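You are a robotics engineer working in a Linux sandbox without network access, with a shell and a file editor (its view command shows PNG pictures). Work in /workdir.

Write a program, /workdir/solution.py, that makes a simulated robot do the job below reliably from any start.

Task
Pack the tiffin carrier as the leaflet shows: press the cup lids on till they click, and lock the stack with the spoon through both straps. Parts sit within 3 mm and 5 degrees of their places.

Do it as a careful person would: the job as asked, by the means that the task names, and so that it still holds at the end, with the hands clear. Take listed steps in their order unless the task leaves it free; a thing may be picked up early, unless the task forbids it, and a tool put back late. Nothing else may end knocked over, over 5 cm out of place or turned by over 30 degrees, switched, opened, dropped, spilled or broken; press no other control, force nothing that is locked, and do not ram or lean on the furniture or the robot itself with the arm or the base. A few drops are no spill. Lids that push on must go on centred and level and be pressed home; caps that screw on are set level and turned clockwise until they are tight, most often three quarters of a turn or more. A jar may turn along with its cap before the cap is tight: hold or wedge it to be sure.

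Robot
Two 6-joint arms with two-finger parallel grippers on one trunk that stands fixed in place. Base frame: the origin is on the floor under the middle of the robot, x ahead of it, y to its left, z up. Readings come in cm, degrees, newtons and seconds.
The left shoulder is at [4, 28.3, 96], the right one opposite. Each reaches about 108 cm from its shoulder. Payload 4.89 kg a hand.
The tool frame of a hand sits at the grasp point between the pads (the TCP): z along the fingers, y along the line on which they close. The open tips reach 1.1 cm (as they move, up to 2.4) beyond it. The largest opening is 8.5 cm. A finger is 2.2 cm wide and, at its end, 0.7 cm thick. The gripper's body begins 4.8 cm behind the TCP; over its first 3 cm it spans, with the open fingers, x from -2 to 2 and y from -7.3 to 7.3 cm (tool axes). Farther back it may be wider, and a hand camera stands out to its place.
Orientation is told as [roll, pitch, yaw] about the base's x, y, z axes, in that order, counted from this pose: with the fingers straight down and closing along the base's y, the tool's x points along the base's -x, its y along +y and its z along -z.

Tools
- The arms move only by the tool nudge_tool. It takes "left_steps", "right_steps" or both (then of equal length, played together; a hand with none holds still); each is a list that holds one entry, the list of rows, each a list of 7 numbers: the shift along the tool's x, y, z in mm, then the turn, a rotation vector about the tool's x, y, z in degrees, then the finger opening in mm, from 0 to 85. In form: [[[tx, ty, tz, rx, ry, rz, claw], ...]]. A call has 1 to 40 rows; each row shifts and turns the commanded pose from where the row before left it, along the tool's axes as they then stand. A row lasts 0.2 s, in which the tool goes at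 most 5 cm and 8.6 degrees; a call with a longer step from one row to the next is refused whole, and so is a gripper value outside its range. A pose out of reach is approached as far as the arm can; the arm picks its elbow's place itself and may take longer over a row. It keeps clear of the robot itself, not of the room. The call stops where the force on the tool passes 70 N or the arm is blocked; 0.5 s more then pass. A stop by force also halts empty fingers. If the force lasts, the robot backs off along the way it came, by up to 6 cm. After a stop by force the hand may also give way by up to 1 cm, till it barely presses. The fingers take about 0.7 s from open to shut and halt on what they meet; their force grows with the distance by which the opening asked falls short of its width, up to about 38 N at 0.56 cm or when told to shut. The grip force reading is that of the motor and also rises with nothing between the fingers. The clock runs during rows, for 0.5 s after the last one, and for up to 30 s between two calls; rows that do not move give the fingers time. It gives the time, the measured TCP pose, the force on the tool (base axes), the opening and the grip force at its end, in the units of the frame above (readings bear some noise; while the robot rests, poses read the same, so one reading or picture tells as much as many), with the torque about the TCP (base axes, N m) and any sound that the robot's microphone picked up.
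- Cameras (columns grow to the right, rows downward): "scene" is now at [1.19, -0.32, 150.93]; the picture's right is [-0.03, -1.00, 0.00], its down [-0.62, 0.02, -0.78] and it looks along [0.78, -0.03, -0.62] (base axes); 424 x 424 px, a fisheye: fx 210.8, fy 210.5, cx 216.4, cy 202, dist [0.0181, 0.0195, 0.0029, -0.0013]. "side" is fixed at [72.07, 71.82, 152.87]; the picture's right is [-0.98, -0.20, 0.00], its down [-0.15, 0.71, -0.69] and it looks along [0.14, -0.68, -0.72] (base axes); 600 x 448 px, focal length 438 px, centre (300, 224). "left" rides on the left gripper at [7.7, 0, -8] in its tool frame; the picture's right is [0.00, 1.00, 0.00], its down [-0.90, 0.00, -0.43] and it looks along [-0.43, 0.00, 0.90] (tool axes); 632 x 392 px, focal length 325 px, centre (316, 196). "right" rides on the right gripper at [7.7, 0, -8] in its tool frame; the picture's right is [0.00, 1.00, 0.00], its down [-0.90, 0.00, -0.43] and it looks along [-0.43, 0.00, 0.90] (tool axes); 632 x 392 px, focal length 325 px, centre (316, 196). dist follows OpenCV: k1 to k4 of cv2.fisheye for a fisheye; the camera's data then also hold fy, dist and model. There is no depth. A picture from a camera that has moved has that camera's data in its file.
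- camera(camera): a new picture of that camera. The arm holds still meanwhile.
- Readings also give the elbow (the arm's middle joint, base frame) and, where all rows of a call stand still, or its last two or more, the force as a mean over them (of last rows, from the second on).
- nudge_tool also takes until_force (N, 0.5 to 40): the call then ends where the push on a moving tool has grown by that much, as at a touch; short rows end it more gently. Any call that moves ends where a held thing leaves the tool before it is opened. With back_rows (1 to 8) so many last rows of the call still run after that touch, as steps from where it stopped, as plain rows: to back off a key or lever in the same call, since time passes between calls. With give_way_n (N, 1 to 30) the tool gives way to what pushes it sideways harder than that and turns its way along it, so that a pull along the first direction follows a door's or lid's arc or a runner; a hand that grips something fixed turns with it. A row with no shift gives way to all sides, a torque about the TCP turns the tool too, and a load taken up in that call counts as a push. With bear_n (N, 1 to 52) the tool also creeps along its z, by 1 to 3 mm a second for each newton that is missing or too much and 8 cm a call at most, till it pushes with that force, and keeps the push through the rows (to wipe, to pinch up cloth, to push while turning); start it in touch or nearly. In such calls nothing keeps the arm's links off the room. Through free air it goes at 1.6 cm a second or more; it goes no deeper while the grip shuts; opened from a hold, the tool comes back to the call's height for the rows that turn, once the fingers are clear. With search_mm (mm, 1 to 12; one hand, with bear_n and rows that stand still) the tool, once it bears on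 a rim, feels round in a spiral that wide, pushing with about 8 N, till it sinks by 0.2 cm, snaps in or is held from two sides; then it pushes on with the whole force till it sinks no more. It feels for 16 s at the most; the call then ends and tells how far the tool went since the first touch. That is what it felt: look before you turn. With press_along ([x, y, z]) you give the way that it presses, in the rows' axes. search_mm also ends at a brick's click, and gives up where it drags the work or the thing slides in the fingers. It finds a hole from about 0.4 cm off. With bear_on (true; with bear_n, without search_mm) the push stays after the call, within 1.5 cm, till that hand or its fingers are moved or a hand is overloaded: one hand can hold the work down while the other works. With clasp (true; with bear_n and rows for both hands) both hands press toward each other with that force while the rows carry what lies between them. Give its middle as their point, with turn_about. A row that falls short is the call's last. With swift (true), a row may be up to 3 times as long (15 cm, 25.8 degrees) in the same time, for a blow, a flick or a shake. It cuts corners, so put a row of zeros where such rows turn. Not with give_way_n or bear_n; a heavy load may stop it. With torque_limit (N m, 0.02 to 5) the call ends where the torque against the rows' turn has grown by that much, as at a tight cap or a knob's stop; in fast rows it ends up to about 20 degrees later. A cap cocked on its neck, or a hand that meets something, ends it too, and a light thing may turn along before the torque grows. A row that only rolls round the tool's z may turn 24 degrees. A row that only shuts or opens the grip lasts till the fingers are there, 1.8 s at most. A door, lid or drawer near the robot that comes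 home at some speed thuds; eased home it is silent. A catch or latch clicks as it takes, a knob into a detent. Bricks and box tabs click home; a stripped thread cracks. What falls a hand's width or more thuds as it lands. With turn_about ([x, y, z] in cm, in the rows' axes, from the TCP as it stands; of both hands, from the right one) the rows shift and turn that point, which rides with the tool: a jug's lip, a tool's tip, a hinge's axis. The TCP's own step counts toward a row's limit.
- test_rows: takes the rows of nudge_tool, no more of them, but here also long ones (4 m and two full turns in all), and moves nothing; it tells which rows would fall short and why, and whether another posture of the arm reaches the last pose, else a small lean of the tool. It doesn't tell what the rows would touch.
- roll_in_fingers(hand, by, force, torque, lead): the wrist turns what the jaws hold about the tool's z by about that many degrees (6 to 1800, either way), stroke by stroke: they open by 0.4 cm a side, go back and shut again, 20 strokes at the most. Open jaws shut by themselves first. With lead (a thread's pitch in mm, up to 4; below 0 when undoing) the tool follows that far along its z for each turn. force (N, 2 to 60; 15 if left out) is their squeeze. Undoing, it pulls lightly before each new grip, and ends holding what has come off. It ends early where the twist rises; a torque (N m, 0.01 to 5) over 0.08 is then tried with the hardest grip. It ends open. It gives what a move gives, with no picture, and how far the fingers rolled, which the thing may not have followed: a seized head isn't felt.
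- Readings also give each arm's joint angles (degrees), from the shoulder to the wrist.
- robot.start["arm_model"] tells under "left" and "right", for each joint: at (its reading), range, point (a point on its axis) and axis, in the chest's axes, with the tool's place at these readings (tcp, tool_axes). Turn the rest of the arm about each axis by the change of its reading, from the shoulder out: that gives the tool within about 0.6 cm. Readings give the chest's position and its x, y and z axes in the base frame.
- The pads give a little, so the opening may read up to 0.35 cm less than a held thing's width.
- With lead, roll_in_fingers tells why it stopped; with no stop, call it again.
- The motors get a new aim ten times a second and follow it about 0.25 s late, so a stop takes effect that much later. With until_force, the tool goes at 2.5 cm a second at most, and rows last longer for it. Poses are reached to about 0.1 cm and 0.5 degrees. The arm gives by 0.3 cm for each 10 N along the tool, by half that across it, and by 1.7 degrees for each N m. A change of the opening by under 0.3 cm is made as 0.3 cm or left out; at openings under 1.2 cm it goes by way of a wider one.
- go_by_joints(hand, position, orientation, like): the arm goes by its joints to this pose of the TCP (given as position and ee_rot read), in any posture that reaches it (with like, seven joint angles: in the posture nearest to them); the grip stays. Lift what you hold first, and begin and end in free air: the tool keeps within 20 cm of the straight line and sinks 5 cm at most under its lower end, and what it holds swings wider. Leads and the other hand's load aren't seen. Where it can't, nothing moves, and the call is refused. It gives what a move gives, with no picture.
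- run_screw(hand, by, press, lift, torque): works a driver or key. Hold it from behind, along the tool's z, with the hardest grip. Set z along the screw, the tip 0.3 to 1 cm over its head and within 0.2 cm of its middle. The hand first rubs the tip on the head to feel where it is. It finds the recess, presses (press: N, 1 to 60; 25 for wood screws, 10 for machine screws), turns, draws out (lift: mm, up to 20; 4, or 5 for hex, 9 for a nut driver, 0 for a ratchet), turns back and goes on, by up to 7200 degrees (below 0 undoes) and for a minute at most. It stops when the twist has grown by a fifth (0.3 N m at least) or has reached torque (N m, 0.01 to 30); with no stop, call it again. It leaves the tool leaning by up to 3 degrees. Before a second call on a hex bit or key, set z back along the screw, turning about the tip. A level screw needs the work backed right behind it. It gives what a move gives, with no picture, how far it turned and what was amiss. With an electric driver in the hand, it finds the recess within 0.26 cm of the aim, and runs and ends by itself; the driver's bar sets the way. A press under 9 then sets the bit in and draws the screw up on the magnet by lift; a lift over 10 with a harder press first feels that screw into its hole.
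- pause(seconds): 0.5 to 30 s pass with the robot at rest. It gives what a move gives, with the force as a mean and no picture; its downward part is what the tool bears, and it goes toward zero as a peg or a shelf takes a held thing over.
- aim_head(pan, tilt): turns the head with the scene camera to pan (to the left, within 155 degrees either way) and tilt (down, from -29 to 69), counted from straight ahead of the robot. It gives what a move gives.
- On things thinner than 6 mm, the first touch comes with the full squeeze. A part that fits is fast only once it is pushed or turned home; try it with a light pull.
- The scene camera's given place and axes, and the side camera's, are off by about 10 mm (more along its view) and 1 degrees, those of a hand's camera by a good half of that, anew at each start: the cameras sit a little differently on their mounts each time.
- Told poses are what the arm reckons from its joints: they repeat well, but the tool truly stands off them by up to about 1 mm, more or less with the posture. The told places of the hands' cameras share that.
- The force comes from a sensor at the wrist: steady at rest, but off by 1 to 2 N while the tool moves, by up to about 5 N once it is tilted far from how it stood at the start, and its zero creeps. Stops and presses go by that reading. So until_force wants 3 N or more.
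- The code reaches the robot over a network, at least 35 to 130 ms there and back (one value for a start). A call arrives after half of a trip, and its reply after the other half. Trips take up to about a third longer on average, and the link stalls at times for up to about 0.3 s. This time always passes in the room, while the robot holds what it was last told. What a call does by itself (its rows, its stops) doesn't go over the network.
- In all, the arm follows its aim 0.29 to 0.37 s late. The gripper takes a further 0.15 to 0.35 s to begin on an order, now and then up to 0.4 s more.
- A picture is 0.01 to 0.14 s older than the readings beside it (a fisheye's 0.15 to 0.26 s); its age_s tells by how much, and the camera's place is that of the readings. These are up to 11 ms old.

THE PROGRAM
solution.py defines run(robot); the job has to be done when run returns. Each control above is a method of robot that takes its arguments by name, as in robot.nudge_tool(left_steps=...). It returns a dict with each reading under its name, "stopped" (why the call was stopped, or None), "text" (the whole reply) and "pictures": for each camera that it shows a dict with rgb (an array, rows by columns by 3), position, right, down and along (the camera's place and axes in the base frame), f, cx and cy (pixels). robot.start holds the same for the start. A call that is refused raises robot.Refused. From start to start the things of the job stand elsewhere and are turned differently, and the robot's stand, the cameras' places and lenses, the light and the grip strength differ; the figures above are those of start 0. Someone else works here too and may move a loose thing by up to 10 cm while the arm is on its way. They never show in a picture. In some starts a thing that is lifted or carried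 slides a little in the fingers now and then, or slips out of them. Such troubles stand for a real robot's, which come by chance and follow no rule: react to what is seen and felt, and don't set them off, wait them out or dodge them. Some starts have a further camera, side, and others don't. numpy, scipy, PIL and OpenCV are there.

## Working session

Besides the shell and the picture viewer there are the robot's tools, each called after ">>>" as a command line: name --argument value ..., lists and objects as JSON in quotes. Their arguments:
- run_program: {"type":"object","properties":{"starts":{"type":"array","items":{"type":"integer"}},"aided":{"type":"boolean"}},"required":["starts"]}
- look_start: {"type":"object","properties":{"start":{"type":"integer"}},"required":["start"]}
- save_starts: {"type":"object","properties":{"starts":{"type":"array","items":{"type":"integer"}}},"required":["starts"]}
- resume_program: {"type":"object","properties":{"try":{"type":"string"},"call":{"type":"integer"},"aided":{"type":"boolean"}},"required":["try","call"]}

Start 0 reads:
time_s: 0.0
left_position: [59.79, 20.69, 110.91]
left_ee_rot: [0.0, 0.0, 0.1]
left_wrist_force: [0.0, 0.0, 0.0]
left_torque: [0.0, 0.0, 0.0]
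left_gripper_width: 8.52
left_grip_force: 0.1
left_joint angles: [8.2, 9.7, 0.0, 84.3, 94.0, 90.0, 8.3]
left_elbow: [13.01, 40.3, 137.89]
right_position: [53.48, -29.73, 107.27]
right_ee_rot: [0.0, 0.0, 0.0]
right_wrist_force: [0.0, 0.0, 0.0]
right_torque: [0.0, 0.0, 0.0]
right_gripper_width: 8.52
right_grip_force: 0.0
right_joint angles: [-1.4, -1.9, 0.0, 102.2, 100.3, 90.0, -1.4]
right_elbow: [4.61, -41.31, 138.5]
chest position: [0.0, -0.01, 95.98]
chest axes: [[1.0, 0.0, 0.0], [0.0, 1.0, 0.0], [0.0, 0.0, 1.0]]
head pan, tilt: [-1.9, 38.4]
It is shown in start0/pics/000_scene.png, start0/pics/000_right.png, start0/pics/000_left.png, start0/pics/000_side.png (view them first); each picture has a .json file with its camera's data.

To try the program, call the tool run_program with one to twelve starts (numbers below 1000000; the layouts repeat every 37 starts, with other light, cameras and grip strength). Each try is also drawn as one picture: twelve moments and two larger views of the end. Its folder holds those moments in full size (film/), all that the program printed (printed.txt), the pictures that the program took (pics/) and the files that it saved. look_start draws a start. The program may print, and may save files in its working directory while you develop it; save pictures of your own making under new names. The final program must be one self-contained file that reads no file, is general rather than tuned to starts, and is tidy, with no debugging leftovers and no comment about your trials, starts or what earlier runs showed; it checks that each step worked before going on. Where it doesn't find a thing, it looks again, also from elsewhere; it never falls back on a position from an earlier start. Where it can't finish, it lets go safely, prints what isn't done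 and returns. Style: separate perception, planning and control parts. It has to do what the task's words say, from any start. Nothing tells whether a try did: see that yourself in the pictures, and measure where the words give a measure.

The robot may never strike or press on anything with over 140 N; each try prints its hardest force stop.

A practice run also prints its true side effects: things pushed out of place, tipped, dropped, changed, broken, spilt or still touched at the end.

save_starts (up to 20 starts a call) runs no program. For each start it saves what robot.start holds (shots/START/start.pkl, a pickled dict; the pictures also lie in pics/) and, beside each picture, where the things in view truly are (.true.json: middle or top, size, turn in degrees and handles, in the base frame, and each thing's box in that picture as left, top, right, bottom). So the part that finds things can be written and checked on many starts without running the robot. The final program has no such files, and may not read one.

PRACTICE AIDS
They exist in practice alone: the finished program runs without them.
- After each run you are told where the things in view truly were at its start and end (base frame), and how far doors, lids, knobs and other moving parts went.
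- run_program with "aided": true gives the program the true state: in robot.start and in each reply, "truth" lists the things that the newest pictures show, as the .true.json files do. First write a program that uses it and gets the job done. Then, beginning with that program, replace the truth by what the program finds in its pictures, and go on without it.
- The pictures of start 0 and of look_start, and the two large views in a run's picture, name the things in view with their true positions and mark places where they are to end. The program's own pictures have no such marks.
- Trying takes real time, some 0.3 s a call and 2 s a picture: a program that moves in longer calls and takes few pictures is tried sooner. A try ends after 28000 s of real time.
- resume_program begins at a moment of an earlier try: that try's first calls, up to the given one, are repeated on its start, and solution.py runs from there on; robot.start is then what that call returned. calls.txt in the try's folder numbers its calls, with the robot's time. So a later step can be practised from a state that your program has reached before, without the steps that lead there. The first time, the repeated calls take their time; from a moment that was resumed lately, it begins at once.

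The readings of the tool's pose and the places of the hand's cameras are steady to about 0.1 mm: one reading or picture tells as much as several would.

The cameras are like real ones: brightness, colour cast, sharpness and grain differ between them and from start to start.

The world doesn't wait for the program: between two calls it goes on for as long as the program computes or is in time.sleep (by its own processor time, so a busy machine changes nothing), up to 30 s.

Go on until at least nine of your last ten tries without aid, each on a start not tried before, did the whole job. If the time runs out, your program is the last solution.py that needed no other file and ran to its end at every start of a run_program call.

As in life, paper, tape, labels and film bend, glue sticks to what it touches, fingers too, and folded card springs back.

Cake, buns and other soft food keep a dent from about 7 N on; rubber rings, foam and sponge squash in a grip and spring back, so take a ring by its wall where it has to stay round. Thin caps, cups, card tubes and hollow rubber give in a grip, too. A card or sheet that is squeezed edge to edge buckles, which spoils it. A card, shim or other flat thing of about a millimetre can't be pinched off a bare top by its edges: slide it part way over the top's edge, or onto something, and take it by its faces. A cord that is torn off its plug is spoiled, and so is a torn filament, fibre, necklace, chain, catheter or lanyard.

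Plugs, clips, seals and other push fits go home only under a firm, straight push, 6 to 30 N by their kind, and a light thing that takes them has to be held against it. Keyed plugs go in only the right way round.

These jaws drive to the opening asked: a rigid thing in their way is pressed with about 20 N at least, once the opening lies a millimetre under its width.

```bash
cd /workdir; ls -laR . | head -50; cat start0/pics/*.json; nproc; free -g; python3 -c "import cv2, scipy, numpy; print(cv2.__version__, scipy.__version__, numpy.__version__)"; python3 --version
```

```text
.:
total 16
drwxr-xr-x  4 agent agent 4096 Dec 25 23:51 .
drwxr-xr-x 22 root  root  4096 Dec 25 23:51 ..
drwxr-xr-x  2 agent agent 4096 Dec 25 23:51 pics
drwxr-xr-x  3 agent agent 4096 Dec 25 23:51 start0

./pics:
total 8
drwxr-xr-x 2 agent agent 4096 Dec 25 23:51 .
drwxr-xr-x 4 agent agent 4096 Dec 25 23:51 ..

./start0:
total 12
drwxr-xr-x 3 agent agent 4096 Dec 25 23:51 .
drwxr-xr-x 4 agent agent 4096 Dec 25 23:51 ..
drwxr-xr-x 2 agent agent 4096 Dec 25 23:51 pics

./start0/pics:
total 1424
drwxr-xr-x 2 agent agent   4096 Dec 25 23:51 .
drwxr-xr-x 3 agent agent   4096 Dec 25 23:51 ..
-rw-r--r-- 1 agent agent    191 Jan  1  1970 000_left.json
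-rw-r--r-- 1 agent agent 317155 Jan  1  1970 000_left.png
-rw-r--r-- 1 agent agent    194 Jan  1  1970 000_right.json
-rw-r--r-- 1 agent agent 392259 Jan  1  1970 000_right.png
-rw-r--r-- 1 agent agent    272 Jan  1  1970 000_scene.json
-rw-r--r-- 1 agent agent 306655 Jan  1  1970 000_scene.png
-rw-r--r-- 1 agent agent    196 Jan  1  1970 000_side.json
-rw-r--r-- 1 agent agent 411151 Jan  1  1970 000_side.png
{"position": [51.96, 20.67, 118.9], "right": [-0.0015, 1.0, -0.0006], "down": [0.9033, 0.0016, 0.429], "along": [0.429, 0.0001, -0.9033], "f": 325.3, "cx": 316.0, "cy": 196.0, "age_s": 0.049}{"position": [45.81, -29.77, 115.19], "right": [-0.0008, 1.0, 0.0002], "down": [0.9029, 0.0006, 0.4298], "along": [0.4298, 0.0006, -0.9029], "f": 325.3, "cx": 316.0, "cy": 196.0, "age_s": 0.044}{"position": [1.19, -0.32, 150.93], "right": [-0.0329, -0.9995, 0.0], "down": [-0.6203, 0.0204, -0.7841], "along": [0.7837, -0.0258, -0.6206], "f": 210.8, "cx": 216.4, "cy": 202.0, "fy": 210.5, "dist": [0.0181, 0.0195, 0.0029, -0.0013], "model": "fisheye", "age_s": 0.211}{"position": [72.07, 71.82, 152.87], "right": [-0.9791, -0.2033, 0.0], "down": [-0.1468, 0.7069, -0.6919], "along": [0.1407, -0.6775, -0.722], "f": 438.2, "cx": 300.0, "cy": 224.0, "age_s": 0.099}2
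               total        used        free      shared  buff/cache   available
Mem:               3           0           3           0           0           3
Swap:              0           0           0
4.12.0 1.16.1 2.3.5
Python 3.13.15
```

View /workdir/start0/pics/000_scene.png

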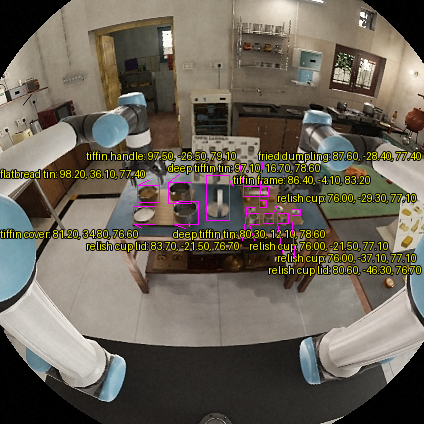

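View /workdir/start0/pics/000_right.png

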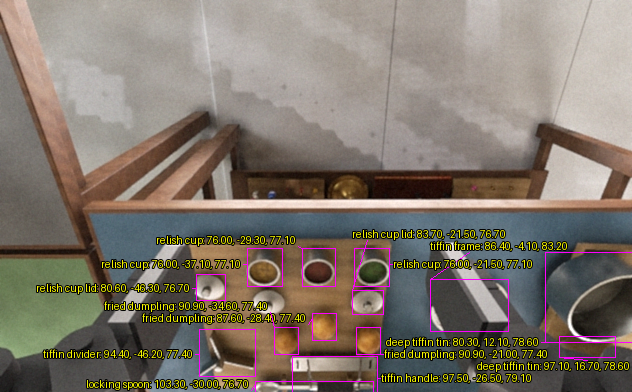

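View /workdir/start0/pics/000_left.png

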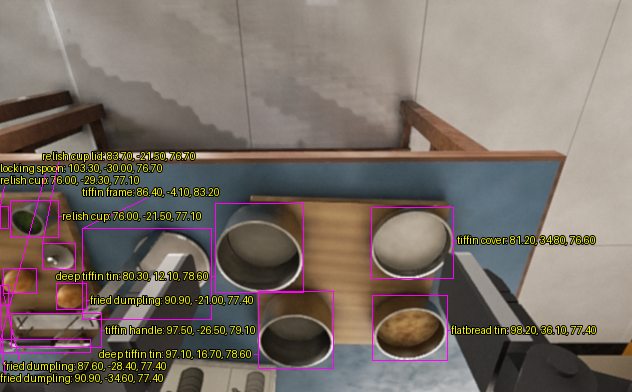

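View /workdir/start0/pics/000_side.png

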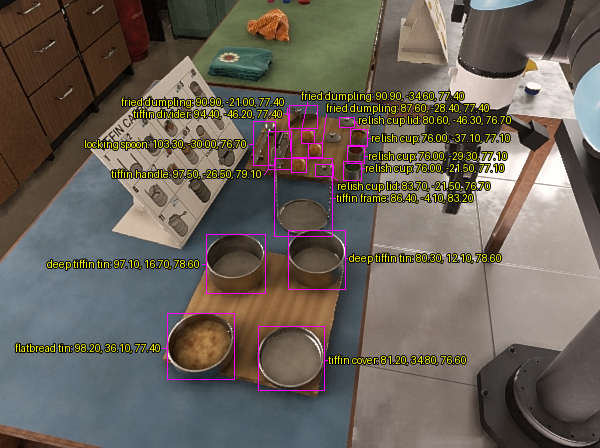

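>>> save_starts --starts '[0,1,2,3,4,5,6,7,8,9,10,11,12,13,14,15,16,17,18,19]'

```text
shots/0: start.pkl, pics/000_scene.true.json, pics/000_right.true.json, pics/000_left.true.json, pics/000_side.true.json
shots/1: start.pkl, pics/000_scene.true.json, pics/000_right.true.json, pics/000_left.true.json, pics/000_side.true.json
shots/2: start.pkl, pics/000_scene.true.json, pics/000_right.true.json, pics/000_left.true.json, pics/000_side.true.json
shots/3: start.pkl, pics/000_scene.true.json, pics/000_right.true.json, pics/000_left.true.json, pics/000_side.true.json
shots/4: start.pkl, pics/000_scene.true.json, pics/000_right.true.json, pics/000_left.true.json, pics/000_side.true.json
shots/5: start.pkl, pics/000_scene.true.json, pics/000_right.true.json, pics/000_left.true.json, pics/000_side.true.json
shots/6: start.pkl, pics/000_scene.true.json, pics/000_right.true.json, pics/000_left.true.json, pics/000_side.true.json
shots/7: start.pkl, pics/000_scene.true.json, pics/000_right.true.json, pics/000_left.true.json, pics/000_side.true.json
shots/8: start.pkl, pics/000_scene.true.json, pics/000_right.true.json, pics/000_left.true.json, pics/000_side.true.json
shots/9: start.pkl, pics/000_scene.true.json, pics/000_right.true.json, pics/000_left.true.json, pics/000_side.true.json
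shots/10: start.pkl, pics/000_scene.true.json, pics/000_right.true.json, pics/000_left.true.json, pics/000_side.true.json
shots/11: start.pkl, pics/000_scene.true.json, pics/000_right.true.json, pics/000_left.true.json, pics/000_side.true.json
shots/12: start.pkl, pics/000_scene.true.json, pics/000_right.true.json, pics/000_left.true.json, pics/000_side.true.json
shots/13: start.pkl, pics/000_scene.true.json, pics/000_right.true.json, pics/000_left.true.json, pics/000_side.true.json
shots/14: start.pkl, pics/000_scene.true.json, pics/000_right.true.json, pics/000_left.true.json, pics/000_side.true.json
shots/15: start.pkl, pics/000_scene.true.json, pics/000_right.true.json, pics/000_left.true.json, pics/000_side.true.json
shots/16: start.pkl, pics/000_scene.true.json, pics/000_right.true.json, pics/000_left.true.json, pics/000_side.true.json
shots/17: start.pkl, pics/000_scene.true.json, pics/000_right.true.json, pics/000_left.true.json, pics/000_side.true.json
shots/18: start.pkl, pics/000_scene.true.json, pics/000_right.true.json, pics/000_left.true.json, pics/000_side.true.json
shots/19: start.pkl, pics/000_scene.true.json, pics/000_right.true.json, pics/000_left.true.json, pics/000_side.true.json
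```

>>> look_start --start 1

```text
time_s: 0.0
left_position: [46.79, -7.75, 101.93]
left_ee_rot: [0.0, 0.0, 0.0]
left_wrist_force: [0.0, 0.0, 0.0]
left_torque: [0.0, 0.0, 0.0]
left_gripper_width: 8.51
left_grip_force: 0.1
left_joint angles: [38.6, 20.6, 0.0, 83.6, 104.2, 90.0, 38.6]
left_elbow: [17.17, 32.1, 135.81]
right_position: [20.66, -92.11, 108.8]
right_ee_rot: [0.0, 0.1, 0.0]
right_wrist_force: [0.0, 0.0, 0.0]
right_torque: [0.0, 0.0, 0.0]
right_gripper_width: 8.51
right_grip_force: 0.0
right_joint angles: [-88.5, 2.2, 0.0, 95.8, 98.0, 90.1, -88.5]
right_elbow: [6.68, -43.6, 138.52]
chest position: [-0.0, 0.0, 96.0]
chest axes: [[1.0, 0.0, 0.0], [0.0, 1.0, 0.0], [0.0, 0.0, 1.0]]
head pan, tilt: [-45.7, 47.1]
pictures: runs/002_start1/pics/000_scene.png, runs/002_start1/pics/000_right.png, runs/002_start1/pics/000_left.png, runs/002_start1/pics/000_side.png
```

```bash
cd /workdir; cat shots/0/pics/000_side.true.json; echo; ls shots/0/pics; python3 -c "
import pickle
d=pickle.load(open('shots/0/start.pkl','rb'))
for k,v in d.items():
    if k=='pictures':
        for c,p in v.items(): print(c,{a:(b.shape if hasattr(b,'shape') else b) for a,b in p.items()})
    else: print(k,':',v)
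"
```

```text
{"time_s": 0.0, "things": [{"name": "tiffin frame", "centre": [86.4, -4.1, 83.2], "size": [13.1, 12.5, 18.5], "yaw": 8.0, "tilt": 0, "foot_top_z": [74.0, 92.5], "box": [274, 158, 332, 236]}, {"name": "deep tiffin tin", "centre": [80.3, 12.1, 78.6], "size": [12.2, 12.2, 6.0], "yaw": -97.0, "tilt": 0, "foot_top_z": [75.6, 81.6], "box": [288, 230, 345, 289]}, {"name": "tiffin cover", "centre": [81.2, 34.8, 76.6], "size": [12.2, 12.2, 2.0], "yaw": -106.0, "tilt": 0, "foot_top_z": [75.6, 77.6], "box": [258, 326, 324, 390]}, {"name": "flatbread tin", "centre": [98.2, 36.1, 77.4], "size": [12.2, 12.2, 3.6], "yaw": -106.0, "tilt": 0, "foot_top_z": [75.6, 79.2], "box": [167, 313, 234, 379]}, {"name": "relish cup", "centre": [76.0, -21.5, 77.1], "size": [4.7, 4.7, 3.0], "yaw": 90.0, "tilt": 0, "foot_top_z": [75.6, 78.6], "box": [343, 161, 361, 180]}, {"name": "tiffin divider", "centre": [94.4, -46.2, 77.4], "size": [10.0, 8.6, 3.6], "yaw": 101.0, "tilt": 0, "foot_top_z": [75.6, 79.2], "box": [289, 105, 317, 128]}, {"name": "fried dumpling", "centre": [90.9, -21.0, 77.4], "size": [4.0, 4.0, 3.6], "yaw": 90.0, "tilt": 0, "foot_top_z": [75.6, 79.2], "box": [291, 157, 306, 172]}, {"name": "relish cup", "centre": [76.0, -29.3, 77.1], "size": [4.7, 4.7, 3.0], "yaw": 90.0, "tilt": 0, "foot_top_z": [75.6, 78.6], "box": [347, 145, 364, 163]}, {"name": "deep tiffin tin", "centre": [97.1, 16.7, 78.6], "size": [12.2, 12.2, 6.0], "yaw": 88.0, "tilt": 0, "foot_top_z": [75.6, 81.6], "box": [206, 234, 265, 293]}, {"name": "fried dumpling", "centre": [87.6, -28.4, 77.4], "size": [4.0, 4.0, 3.6], "yaw": -155.0, "tilt": 0, "foot_top_z": [75.6, 79.2], "box": [308, 143, 322, 157]}, {"name": "tiffin handle", "centre": [97.5, -26.5, 79.1], "size": [14.8, 3.4, 5.5], "yaw": -90.0, "tilt": 0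, "foot_top_z": [76.4, 81.8], "box": [268, 131, 291, 169]}, {"name": "relish cup", "centre": [76.0, -37.1, 77.1], "size": [4.7, 4.7, 3.0], "yaw": 90.0, "tilt": 0, "foot_top_z": [75.6, 78.6], "box": [350, 129, 367, 146]}, {"name": "fried dumpling", "centre": [90.9, -34.6, 77.4], "size": [4.0, 4.0, 3.6], "yaw": 170.0, "tilt": 0, "foot_top_z": [75.6, 79.2], "box": [301, 130, 314, 143]}, {"name": "locking spoon", "centre": [103.3, -30.0, 76.7], "size": [21.5, 3.2, 0.8], "yaw": -90.0, "tilt": 0, "foot_top_z": [76.3, 77.1], "box": [253, 121, 275, 165]}, {"name": "relish cup lid", "centre": [83.7, -21.5, 76.7], "size": [4.9, 4.9, 2.2], "yaw": 90.0, "tilt": 0, "foot_top_z": [75.6, 77.8], "box": [315, 164, 333, 176]}, {"name": "relish cup lid", "centre": [80.6, -46.3, 76.7], "size": [4.9, 4.9, 2.2], "yaw": -54.0, "tilt": 0, "foot_top_z": [75.6, 77.8], "box": [339, 117, 354, 127]}]}
000_left.json
000_left.png
000_left.true.json
000_right.json
000_right.png
000_right.true.json
000_scene.json
000_scene.png
000_scene.true.json
000_side.json
000_side.png
000_side.true.json
stopped : None
text : time_s: 0.0
left_position: [59.79, 20.69, 110.91]
left_ee_rot: [0.0, 0.0, 0.1]
left_wrist_force: [0.0, 0.0, 0.0]
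left_torque: [0.0, 0.0, 0.0]
left_gripper_width: 8.52
left_grip_force: 0.1
left_joint angles: [8.2, 9.7, 0.0, 84.3, 94.0, 90.0, 8.3]
left_elbow: [13.01, 40.3, 137.89]
right_position: [53.48, -29.73, 107.27]
right_ee_rot: [0.0, 0.0, 0.0]
right_wrist_force: [0.0, 0.0, 0.0]
right_torque: [0.0, 0.0, 0.0]
right_gripper_width: 8.52
right_grip_force: 0.0
right_joint angles: [-1.4, -1.9, 0.0, 102.2, 100.3, 90.0, -1.4]
right_elbow: [4.61, -41.31, 138.5]
chest position: [0.0, -0.01, 95.98]
chest axes: [[1.0, 0.0, 0.0], [0.0, 1.0, 0.0], [0.0, 0.0, 1.0]]
head pan, tilt: [-1.9, 38.4]
time_s : 0.0
left_position : [59.79, 20.69, 110.91]
left_ee_rot : [0.0, 0.0, 0.1]
left_wrist_force : [0.0, 0.0, 0.0]
left_torque : [0.0, 0.0, 0.0]
left_gripper_width : 8.52
left_grip_force : 0.1
left_joint angles : [8.2, 9.7, 0.0, 84.3, 94.0, 90.0, 8.3]
left_elbow : [13.01, 40.3, 137.89]
right_position : [53.48, -29.73, 107.27]
right_ee_rot : [0.0, 0.0, 0.0]
right_wrist_force : [0.0, 0.0, 0.0]
right_torque : [0.0, 0.0, 0.0]
right_gripper_width : 8.52
right_grip_force : 0.0
right_joint angles : [-1.4, -1.9, 0.0, 102.2, 100.3, 90.0, -1.4]
right_elbow : [4.61, -41.31, 138.5]
chest position : [0.0, -0.01, 95.98]
chest axes : [[1.0, 0.0, 0.0], [0.0, 1.0, 0.0], [0.0, 0.0, 1.0]]
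head pan, tilt : [-1.9, 38.4]
scene {'position': (3,), 'right': (3,), 'down': (3,), 'along': (3,), 'f': 210.8, 'cx': 216.4, 'cy': 202.0, 'fy': 210.5, 'dist': (4,), 'model': 'fisheye', 'age_s': 0.211, 'rgb': (424, 424, 3)}
right {'position': (3,), 'right': (3,), 'down': (3,), 'along': (3,), 'f': 325.3, 'cx': 316.0, 'cy': 196.0, 'age_s': 0.044, 'rgb': (392, 632, 3)}
left {'position': (3,), 'right': (3,), 'down': (3,), 'along': (3,), 'f': 325.3, 'cx': 316.0, 'cy': 196.0, 'age_s': 0.049, 'rgb': (392, 632, 3)}
side {'position': (3,), 'right': (3,), 'down': (3,), 'along': (3,), 'f': 438.2, 'cx': 300.0, 'cy': 224.0, 'age_s': 0.099, 'rgb': (448, 600, 3)}
arm_model : {'left': {'at': [8.22, 9.74, 0.0, 84.3, 94.0, 89.98, 8.28], 'range': [[-170.0, 170.0], [-95.0, 112.0], [0.0, 0.0], [2.0, 164.0], [-66.0, 273.0], [-170.0, 170.0], [-175.0, 175.0]], 'point': [[6.0, 42.0, 0.0], [4.03, 28.34, 0.0], [4.03, 28.34, 0.0], [13.02, 40.28, 41.89], [51.72, 34.68, 39.13], [49.9, 22.12, 39.13], [59.79, 20.68, 29.12]], 'axis': [[0.0, 0.0, -1.0], [0.143, 0.9897, 0.0], [0.0, 0.0, 0.0], [0.143, 0.9897, 0.0], [-0.143, -0.9897, 0.0], [0.9897, -0.143, -0.0008], [0.0008, 0.0002, 1.0]], 'slides': [False, False, False, False, False, False, False], 'tcp': [59.78, 20.68, 14.91], 'tool_axes': [[-1.0, -0.0009, 0.0008], [-0.0009, 1.0, -0.0002], [-0.0008, -0.0002, -1.0]]}, 'right': {'at': [-1.37, -1.87, 0.0, 102.19, 100.33, 89.97, -1.38], 'range': [[-170.0, 170.0], [-95.0, 112.0], [0.0, 0.0], [2.0, 164.0], [-66.0, 273.0], [-170.0, 170.0], [-175.0, 175.0]], 'point': [[6.0, -42.0, 0.0], [6.33, -28.2, 0.0], [6.33, -28.2, 0.0], [4.63, -41.27, 42.48], [43.18, -42.19, 35.45], [43.49, -29.49, 35.45], [53.49, -29.72, 25.46]], 'axis': [[0.0, 0.0, 1.0], [0.0238, 0.9997, 0.0], [0.0, 0.0, 0.0], [0.0238, 0.9997, 0.0], [-0.0238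, -0.9997, 0.0], [-0.9997, 0.0238, -0.0001], [0.0001, 0.0005, -1.0]], 'slides': [False, False, False, False, False, False, False], 'tcp': [53.49, -29.72, 11.25], 'tool_axes': [[-1.0, -0.0002, -0.0001], [-0.0002, 1.0, 0.0005], [0.0001, 0.0005, -1.0]]}}
```

View /workdir/runs/002_start1/pics/000_scene.png

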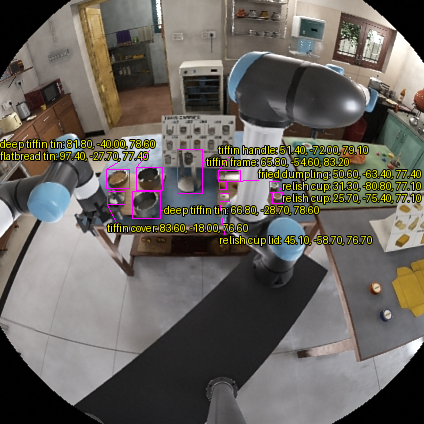

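View /workdir/runs/002_start1/pics/000_side.png

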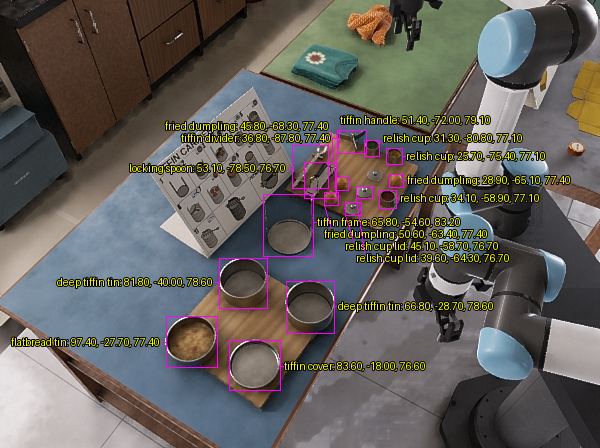

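```bash
cd /workdir; cat > tools_summ.py <<'EOF'
import json,glob,pickle,numpy as np,sys
def things(s):
    out={}
    for f in glob.glob(f'shots/{s}/pics/*.true.json'):
        for t in json.load(open(f))['things']:
            out[(t['name'],tuple(t['centre']))]=t
    return sorted(out.values(),key=lambda t:(t['name'],t['centre']))
if __name__=='__main__':
  for s in range(int(sys.argv[1]),int(sys.argv[2])):
    d=pickle.load(open(f'shots/{s}/start.pkl','rb'))
    print('== start',s,'head',d['head pan, tilt'],'L',d['left_position'],'R',d['right_position'],list(d['pictures']), 'chest',d['chest position'])
    for t in things(s):
        print('   ',t['name'],t['centre'],t['size'],t['yaw'],t['tilt'],{k:v for k,v in t.items() if k not in('name','centre','size','yaw','tilt','box','foot_top_z')} or '')
EOF
python3 tools_summ.py 0 10
```

```text
== start 0 head [-1.9, 38.4] L [59.79, 20.69, 110.91] R [53.48, -29.73, 107.27] ['scene', 'right', 'left', 'side'] chest [0.0, -0.01, 95.98]
    deep tiffin tin [80.3, 12.1, 78.6] [12.2, 12.2, 6.0] -97.0 0 
    deep tiffin tin [97.1, 16.7, 78.6] [12.2, 12.2, 6.0] 88.0 0 
    flatbread tin [98.2, 36.1, 77.4] [12.2, 12.2, 3.6] -106.0 0 
    fried dumpling [87.6, -28.4, 77.4] [4.0, 4.0, 3.6] -155.0 0 
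    fried dumpling [90.9, -34.6, 77.4] [4.0, 4.0, 3.6] 170.0 0 
    fried dumpling [90.9, -21.0, 77.4] [4.0, 4.0, 3.6] 90.0 0 
    locking spoon [103.3, -30.0, 76.7] [21.5, 3.2, 0.8] -90.0 0 
    relish cup [76.0, -37.1, 77.1] [4.7, 4.7, 3.0] 90.0 0 
    relish cup [76.0, -29.3, 77.1] [4.7, 4.7, 3.0] 90.0 0 
    relish cup [76.0, -21.5, 77.1] [4.7, 4.7, 3.0] 90.0 0 
    relish cup lid [80.6, -46.3, 76.7] [4.9, 4.9, 2.2] -54.0 0 
    relish cup lid [83.7, -21.5, 76.7] [4.9, 4.9, 2.2] 90.0 0 
    tiffin cover [81.2, 34.8, 76.6] [12.2, 12.2, 2.0] -106.0 0 
    tiffin divider [94.4, -46.2, 77.4] [10.0, 8.6, 3.6] 101.0 0 
    tiffin frame [86.4, -4.1, 83.2] [13.1, 12.5, 18.5] 8.0 0 
    tiffin handle [97.5, -26.5, 79.1] [14.8, 3.4, 5.5] -90.0 0 
== start 1 head [-45.7, 47.1] L [46.79, -7.75, 101.93] R [20.66, -92.11, 108.8] ['scene', 'right', 'left', 'side'] chest [-0.0, 0.0, 96.0]
    deep tiffin tin [66.8, -28.7, 78.6] [12.2, 12.2, 6.0] 26.0 0 
    deep tiffin tin [81.8, -40.0, 78.6] [12.2, 12.2, 6.0] 40.0 0 
    flatbread tin [97.4, -27.7, 77.4] [12.2, 12.2, 3.6] -8.0 0 
    fried dumpling [28.9, -65.1, 77.4] [4.0, 4.0, 3.6] -151.0 0 
    fried dumpling [45.8, -68.3, 77.4] [4.0, 4.0, 3.6] 85.0 0 
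    fried dumpling [50.6, -63.4, 77.4] [4.0, 4.0, 3.6] 45.0 0 
    locking spoon [53.1, -78.5, 76.7] [21.5, 3.2, 0.8] -135.0 0 
    relish cup [25.7, -75.4, 77.1] [4.7, 4.7, 3.0] -65.0 0 
    relish cup [31.3, -80.8, 77.1] [4.7, 4.7, 3.0] -134.0 0 
    relish cup [34.1, -58.9, 77.1] [4.7, 4.7, 3.0] 45.0 0 
    relish cup lid [39.6, -64.3, 76.7] [4.9, 4.9, 2.2] 45.0 0 
    relish cup lid [45.1, -58.7, 76.7] [4.9, 4.9, 2.2] 45.0 0 
    tiffin cover [83.6, -18.0, 76.6] [12.2, 12.2, 2.0] 40.0 0 
    tiffin divider [36.8, -87.8, 77.4] [10.0, 8.6, 3.6] -126.0 0 
    tiffin frame [65.8, -54.6, 83.2] [13.1, 12.5, 18.5] 169.0 0 
    tiffin handle [51.4, -72.0, 79.1] [14.8, 3.4, 5.5] -135.0 0 
== start 2 head [-3.3, 40.9] L [68.02, 21.97, 104.02] R [64.59, -41.25, 110.85] ['scene', 'right', 'left', 'side'] chest [-0.01, -0.0, 96.01]
    deep tiffin tin [74.0, 25.7, 78.6] [12.2, 12.2, 6.0] 56.0 0 
    deep tiffin tin [92.0, 27.5, 78.6] [12.2, 12.2, 6.0] 101.0 0 
    flatbread tin [97.0, 45.5, 77.4] [12.2, 12.2, 3.6] -163.0 0 
    fried dumpling [77.0, -41.2, 77.4] [4.0, 4.0, 3.6] -85.0 0 
    fried dumpling [84.8, -15.8, 77.4] [4.0, 4.0, 3.6] 3.0 0 
    fried dumpling [85.9, -22.8, 77.4] [4.0, 4.0, 3.6] 130.0 0 
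    locking spoon [98.3, -25.0, 76.7] [21.5, 3.2, 0.8] -90.0 0 
    relish cup [69.8, -41.9, 77.1] [4.7, 4.7, 3.0] -97.0 0 
    relish cup [69.8, -32.1, 77.1] [4.7, 4.7, 3.0] -130.0 0 
    relish cup [71.0, -24.3, 77.1] [4.7, 4.7, 3.0] 90.0 0 
    relish cup lid [78.7, -24.3, 76.7] [4.9, 4.9, 2.2] 90.0 0 
    relish cup lid [78.7, -16.5, 76.7] [4.9, 4.9, 2.2] 90.0 0 
    tiffin cover [76.0, 44.1, 76.6] [12.2, 12.2, 2.0] 105.0 0 
    tiffin divider [87.5, -46.4, 76.5] [10.0, 8.6, 3.6] -138.0 21 
    tiffin frame [83.4, 4.6, 83.2] [13.1, 12.5, 18.5] -35.0 0 
    tiffin handle [92.5, -21.5, 79.1] [14.8, 3.4, 5.5] -90.0 0 
== start 3 head [-6.3, 46.1] L [57.61, 16.13, 100.54] R [56.8, -35.25, 109.28] ['scene', 'right', 'left', 'side'] chest [0.01, -0.0, 96.0]
    deep tiffin tin [65.4, 11.5, 78.6] [12.2, 12.2, 6.0] -168.0 0 
    deep tiffin tin [82.9, 15.8, 78.6] [12.2, 12.2, 6.0] -130.0 0 
    flatbread tin [83.8, 40.9, 77.3] [12.2, 12.2, 3.6] 44.0 17 
    fried dumpling [80.8, -28.4, 77.4] [4.0, 4.0, 3.6] 130.0 0 
    fried dumpling [80.8, -21.6, 77.4] [4.0, 4.0, 3.6] 90.0 0 
    fried dumpling [93.0, -47.5, 77.4] [4.0, 4.0, 3.6] -60.0 0 
    locking spoon [93.2, -30.5, 76.7] [21.5, 3.2, 0.8] -90.0 0 
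    relish cup [64.8, -47.7, 77.1] [4.7, 4.7, 3.0] -10.0 0 
    relish cup [65.3, -38.7, 77.1] [4.7, 4.7, 3.0] 18.0 0 
    relish cup [65.9, -29.9, 77.1] [4.7, 4.7, 3.0] 90.0 0 
    relish cup lid [73.6, -29.9, 76.7] [4.9, 4.9, 2.2] 90.0 0 
    relish cup lid [73.6, -22.1, 76.7] [4.9, 4.9, 2.2] 90.0 0 
    tiffin cover [66.2, 28.5, 76.6] [12.2, 12.2, 2.0] 175.0 0 
    tiffin divider [80.5, -47.3, 77.4] [10.0, 8.6, 3.6] -7.0 0 
    tiffin frame [77.9, -7.8, 83.2] [13.1, 12.5, 18.5] -35.0 0 
    tiffin handle [87.4, -27.1, 79.1] [14.8, 3.4, 5.5] -90.0 0 
== start 4 head [-3.0, 42.9] L [54.16, 14.64, 110.08] R [47.98, -38.24, 109.35] ['scene', 'right', 'left', 'side'] chest [-0.02, -0.02, 96.0]
    deep tiffin tin [64.6, 11.1, 78.6] [12.2, 12.2, 6.0] 64.0 0 
    deep tiffin tin [86.8, 15.4, 78.6] [12.2, 12.2, 6.0] 88.0 0 
    flatbread tin [89.7, 35.5, 77.4] [12.2, 12.2, 3.6] -143.0 0 
    fried dumpling [80.9, -27.8, 77.4] [4.0, 4.0, 3.6] 130.0 0 
    fried dumpling [87.2, -40.6, 77.4] [4.0, 4.0, 3.6] 117.0 0 
    fried dumpling [88.8, -47.6, 77.4] [4.0, 4.0, 3.6] -110.0 0 
    locking spoon [93.3, -29.9, 76.7] [21.5, 3.2, 0.8] -90.0 0 
    relish cup [66.0, -37.1, 77.1] [4.7, 4.7, 3.0] 90.0 0 
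    relish cup [66.0, -29.3, 77.1] [4.7, 4.7, 3.0] 90.0 0 
    relish cup [66.0, -21.5, 77.1] [4.7, 4.7, 3.0] 90.0 0 
    relish cup lid [73.7, -29.3, 76.7] [4.9, 4.9, 2.2] 90.0 0 
    relish cup lid [80.9, -17.1, 76.0] [4.9, 4.9, 2.2] -9.0 38 
    tiffin cover [67.0, 39.9, 76.4] [12.2, 12.2, 2.0] -11.0 15 
    tiffin divider [73.1, -47.9, 77.4] [10.0, 8.6, 3.6] -140.0 0 
    tiffin frame [88.1, -3.3, 83.2] [13.1, 12.5, 18.5] -159.0 0 
    tiffin handle [87.5, -26.5, 79.1] [14.8, 3.4, 5.5] -90.0 0 
== start 5 head [7.7, 49.2] L [54.29, 14.06, 108.86] R [51.38, -34.83, 101.06] ['scene', 'right', 'left', 'side'] chest [0.01, 0.0, 96.01]
    deep tiffin tin [65.9, 19.6, 78.6] [12.2, 12.2, 6.0] -114.0 0 
    deep tiffin tin [83.0, 17.6, 78.6] [12.2, 12.2, 6.0] -179.0 0 
    flatbread tin [88.9, 42.0, 77.4] [12.2, 12.2, 3.6] -161.0 0 
    fried dumpling [74.2, -21.0, 77.4] [4.0, 4.0, 3.6] -81.0 0 
    fried dumpling [75.8, -39.7, 77.4] [4.0, 4.0, 3.6] 66.0 0 
    fried dumpling [80.3, -21.7, 77.4] [4.0, 4.0, 3.6] -69.0 0 
    locking spoon [93.2, -29.4, 76.7] [21.5, 3.2, 0.8] -90.0 0 
    relish cup [65.0, -22.1, 77.1] [4.7, 4.7, 3.0] -62.0 0 
    relish cup [65.9, -28.9, 77.1] [4.7, 4.7, 3.0] 90.0 0 
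    relish cup [69.0, -36.7, 77.1] [4.7, 4.7, 3.0] -80.0 0 
    relish cup lid [64.9, -43.1, 76.7] [4.9, 4.9, 2.2] -89.0 0 
    relish cup lid [73.0, -29.8, 76.7] [4.9, 4.9, 2.2] 180.0 0 
    tiffin cover [69.2, 40.1, 76.6] [12.2, 12.2, 2.0] 123.0 0 
    tiffin divider [88.2, -47.2, 77.4] [10.0, 8.6, 3.6] -174.0 0 
    tiffin frame [86.7, -4.2, 83.2] [13.1, 12.5, 18.5] -108.0 0 
    tiffin handle [87.4, -26.0, 79.1] [14.8, 3.4, 5.5] -90.0 0 
== start 6 head [13.3, 33.4] L [55.1, 10.27, 103.81] R [53.64, -35.38, 104.1] ['scene', 'right', 'left', 'side'] chest [-0.01, 0.01, 96.0]
    deep tiffin tin [69.5, 13.8, 78.6] [12.2, 12.2, 6.0] 151.0 0 
    deep tiffin tin [85.6, 11.8, 78.3] [12.2, 12.2, 6.0] -179.0 14 
    flatbread tin [83.3, 42.0, 77.4] [12.2, 12.2, 3.6] -164.0 0 
    fried dumpling [79.8, -20.8, 77.4] [4.0, 4.0, 3.6] 91.0 0 
    fried dumpling [79.9, -27.6, 77.4] [4.0, 4.0, 3.6] 131.0 0 
    fried dumpling [80.0, -34.4, 77.4] [4.0, 4.0, 3.6] 171.0 0 
    locking spoon [92.3, -29.6, 76.7] [21.5, 3.2, 0.8] -89.0 0 
    relish cup [64.9, -21.5, 77.1] [4.7, 4.7, 3.0] 91.0 0 
    relish cup [65.0, -29.3, 77.1] [4.7, 4.7, 3.0] 91.0 0 
    relish cup [70.7, -38.1, 77.1] [4.7, 4.7, 3.0] 33.0 0 
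    relish cup lid [72.6, -21.4, 76.7] [4.9, 4.9, 2.2] 91.0 0 
    relish cup lid [72.7, -29.2, 76.7] [4.9, 4.9, 2.2] 91.0 0 
    tiffin cover [65.5, 41.8, 76.6] [12.2, 12.2, 2.0] -159.0 0 
    tiffin divider [83.9, -41.1, 77.4] [10.0, 8.6, 3.6] 1.0 0 
    tiffin frame [75.9, -6.5, 83.2] [13.1, 12.5, 18.5] -54.0 0 
    tiffin handle [86.5, -26.2, 79.1] [14.8, 3.4, 5.5] -89.0 0 
== start 7 head [-17.9, 34.6] L [64.39, 12.32, 100.05] R [66.56, -38.09, 104.34] ['scene', 'right', 'left', 'side'] chest [0.01, -0.01, 96.0]
    deep tiffin tin [68.9, 16.8, 78.6] [12.2, 12.2, 6.0] -158.0 0 
    deep tiffin tin [85.6, 20.4, 78.6] [12.2, 12.2, 6.0] 93.0 0 
    flatbread tin [87.3, 38.1, 77.4] [12.2, 12.2, 3.6] 34.0 0 
    fried dumpling [66.7, -30.0, 77.4] [4.0, 4.0, 3.6] 33.0 0 
    fried dumpling [80.9, -34.6, 77.4] [4.0, 4.0, 3.6] 170.0 0 
    fried dumpling [82.0, -25.2, 77.4] [4.0, 4.0, 3.6] 14.0 0 
    locking spoon [93.3, -29.9, 76.7] [21.5, 3.2, 0.8] -90.0 0 
    relish cup [64.9, -44.1, 77.1] [4.7, 4.7, 3.0] 87.0 0 
    relish cup [66.0, -21.5, 77.1] [4.7, 4.7, 3.0] 90.0 0 
    relish cup [72.0, -40.5, 77.1] [4.7, 4.7, 3.0] -61.0 0 
    relish cup lid [73.7, -29.3, 76.7] [4.9, 4.9, 2.2] 90.0 0 
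    relish cup lid [75.9, -17.6, 76.3] [4.9, 4.9, 2.2] -129.0 53 
    tiffin cover [67.4, 41.5, 76.6] [12.2, 12.2, 2.0] 173.0 0 
    tiffin divider [84.7, -41.3, 77.4] [10.0, 8.6, 3.6] 0.0 0 
    tiffin frame [79.2, -4.4, 83.2] [13.1, 12.5, 18.5] -62.0 0 
    tiffin handle [87.5, -26.5, 79.1] [14.8, 3.4, 5.5] -90.0 0 
== start 8 head [-2.6, 45.0] L [53.82, 15.7, 103.55] R [61.78, -33.69, 101.02] ['scene', 'right', 'left', 'side'] chest [-0.02, -0.0, 96.0]
    deep tiffin tin [71.5, 19.0, 78.6] [12.2, 12.2, 6.0] 89.0 0 
    deep tiffin tin [87.1, 18.8, 78.6] [12.2, 12.2, 6.0] 89.0 0 
    flatbread tin [87.4, 34.4, 77.4] [12.2, 12.2, 3.6] 89.0 0 
    fried dumpling [65.5, -38.9, 77.4] [4.0, 4.0, 3.6] 53.0 0 
    fried dumpling [80.7, -34.8, 77.4] [4.0, 4.0, 3.6] 167.0 0 
    fried dumpling [80.9, -21.0, 77.4] [4.0, 4.0, 3.6] 90.0 0 
    locking spoon [93.3, -29.9, 76.7] [21.5, 3.2, 0.8] -90.0 0 
    relish cup [66.0, -29.3, 77.1] [4.7, 4.7, 3.0] 90.0 0 
    relish cup [66.0, -21.5, 77.1] [4.7, 4.7, 3.0] 90.0 0 
    relish cup [74.6, -49.8, 76.5] [4.7, 4.7, 3.0] 170.0 36 
    relish cup lid [73.7, -29.3, 76.7] [4.9, 4.9, 2.2] 90.0 0 
    relish cup lid [74.2, -19.3, 76.7] [4.9, 4.9, 2.2] -43.0 0 
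    tiffin cover [65.0, 38.0, 76.6] [12.2, 12.2, 2.0] -55.0 0 
    tiffin divider [85.6, -49.5, 77.4] [10.0, 8.6, 3.6] -173.0 0 
    tiffin frame [72.3, -2.3, 83.2] [13.1, 12.5, 18.5] 4.0 0 
    tiffin handle [87.5, -26.5, 79.1] [14.8, 3.4, 5.5] -90.0 0 
== start 9 head [0.9, 43.0] L [55.11, 10.19, 105.34] R [52.71, -28.6, 108.11] ['scene', 'right', 'left', 'side'] chest [0.01, 0.01, 96.01]
    deep tiffin tin [77.4, 23.8, 78.6] [12.2, 12.2, 6.0] 7.0 0 
    deep tiffin tin [92.3, 18.7, 78.6] [12.2, 12.2, 6.0] 90.0 0 
    flatbread tin [94.9, 39.6, 77.4] [12.2, 12.2, 3.6] -154.0 0 
    fried dumpling [84.8, -24.5, 77.4] [4.0, 4.0, 3.6] 131.0 0 
    fried dumpling [84.8, -17.7, 77.4] [4.0, 4.0, 3.6] 91.0 0 
    fried dumpling [84.9, -31.3, 77.4] [4.0, 4.0, 3.6] 171.0 0 
    locking spoon [97.2, -26.6, 76.7] [21.5, 3.2, 0.8] -89.0 0 
    relish cup [69.9, -18.4, 77.1] [4.7, 4.7, 3.0] 91.0 0 
    relish cup [71.0, -28.5, 77.1] [4.7, 4.7, 3.0] 15.0 0 
    relish cup [81.9, -44.8, 77.1] [4.7, 4.7, 3.0] 160.0 0 
    relish cup lid [77.0, -20.8, 76.7] [4.9, 4.9, 2.2] 7.0 0 
    relish cup lid [90.6, -44.2, 76.7] [4.9, 4.9, 2.2] 66.0 0 
    tiffin cover [74.5, 41.3, 76.6] [12.2, 12.2, 2.0] -175.0 0 
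    tiffin divider [70.9, -43.8, 77.4] [10.0, 8.6, 3.6] 104.0 0 
    tiffin frame [82.3, -2.5, 83.2] [13.1, 12.5, 18.5] -75.0 0 
    tiffin handle [91.4, -23.2, 79.1] [14.8, 3.4, 5.5] -89.0 0 
```

```bash
cd /workdir; python3 -c "
from PIL import Image
import pickle
ims=[]
W=Image.new('RGB',(424*4,424*3))
for s in range(12):
    d=pickle.load(open(f'shots/{s}/start.pkl','rb'))
    W.paste(Image.fromarray(d['pictures']['scene']['rgb']),(424*(s%4),424*(s//4)))
W.save('pics/scenes.png')
W=Image.new('RGB',(600*3,448*3))
for s in range(9):
    d=pickle.load(open(f'shots/{s}/start.pkl','rb'))
    W.paste(Image.fromarray(d['pictures']['side']['rgb']),(600*(s%3),448*(s//3)))
W.save('pics/sides.png')
"
```

```text
(no output)
```

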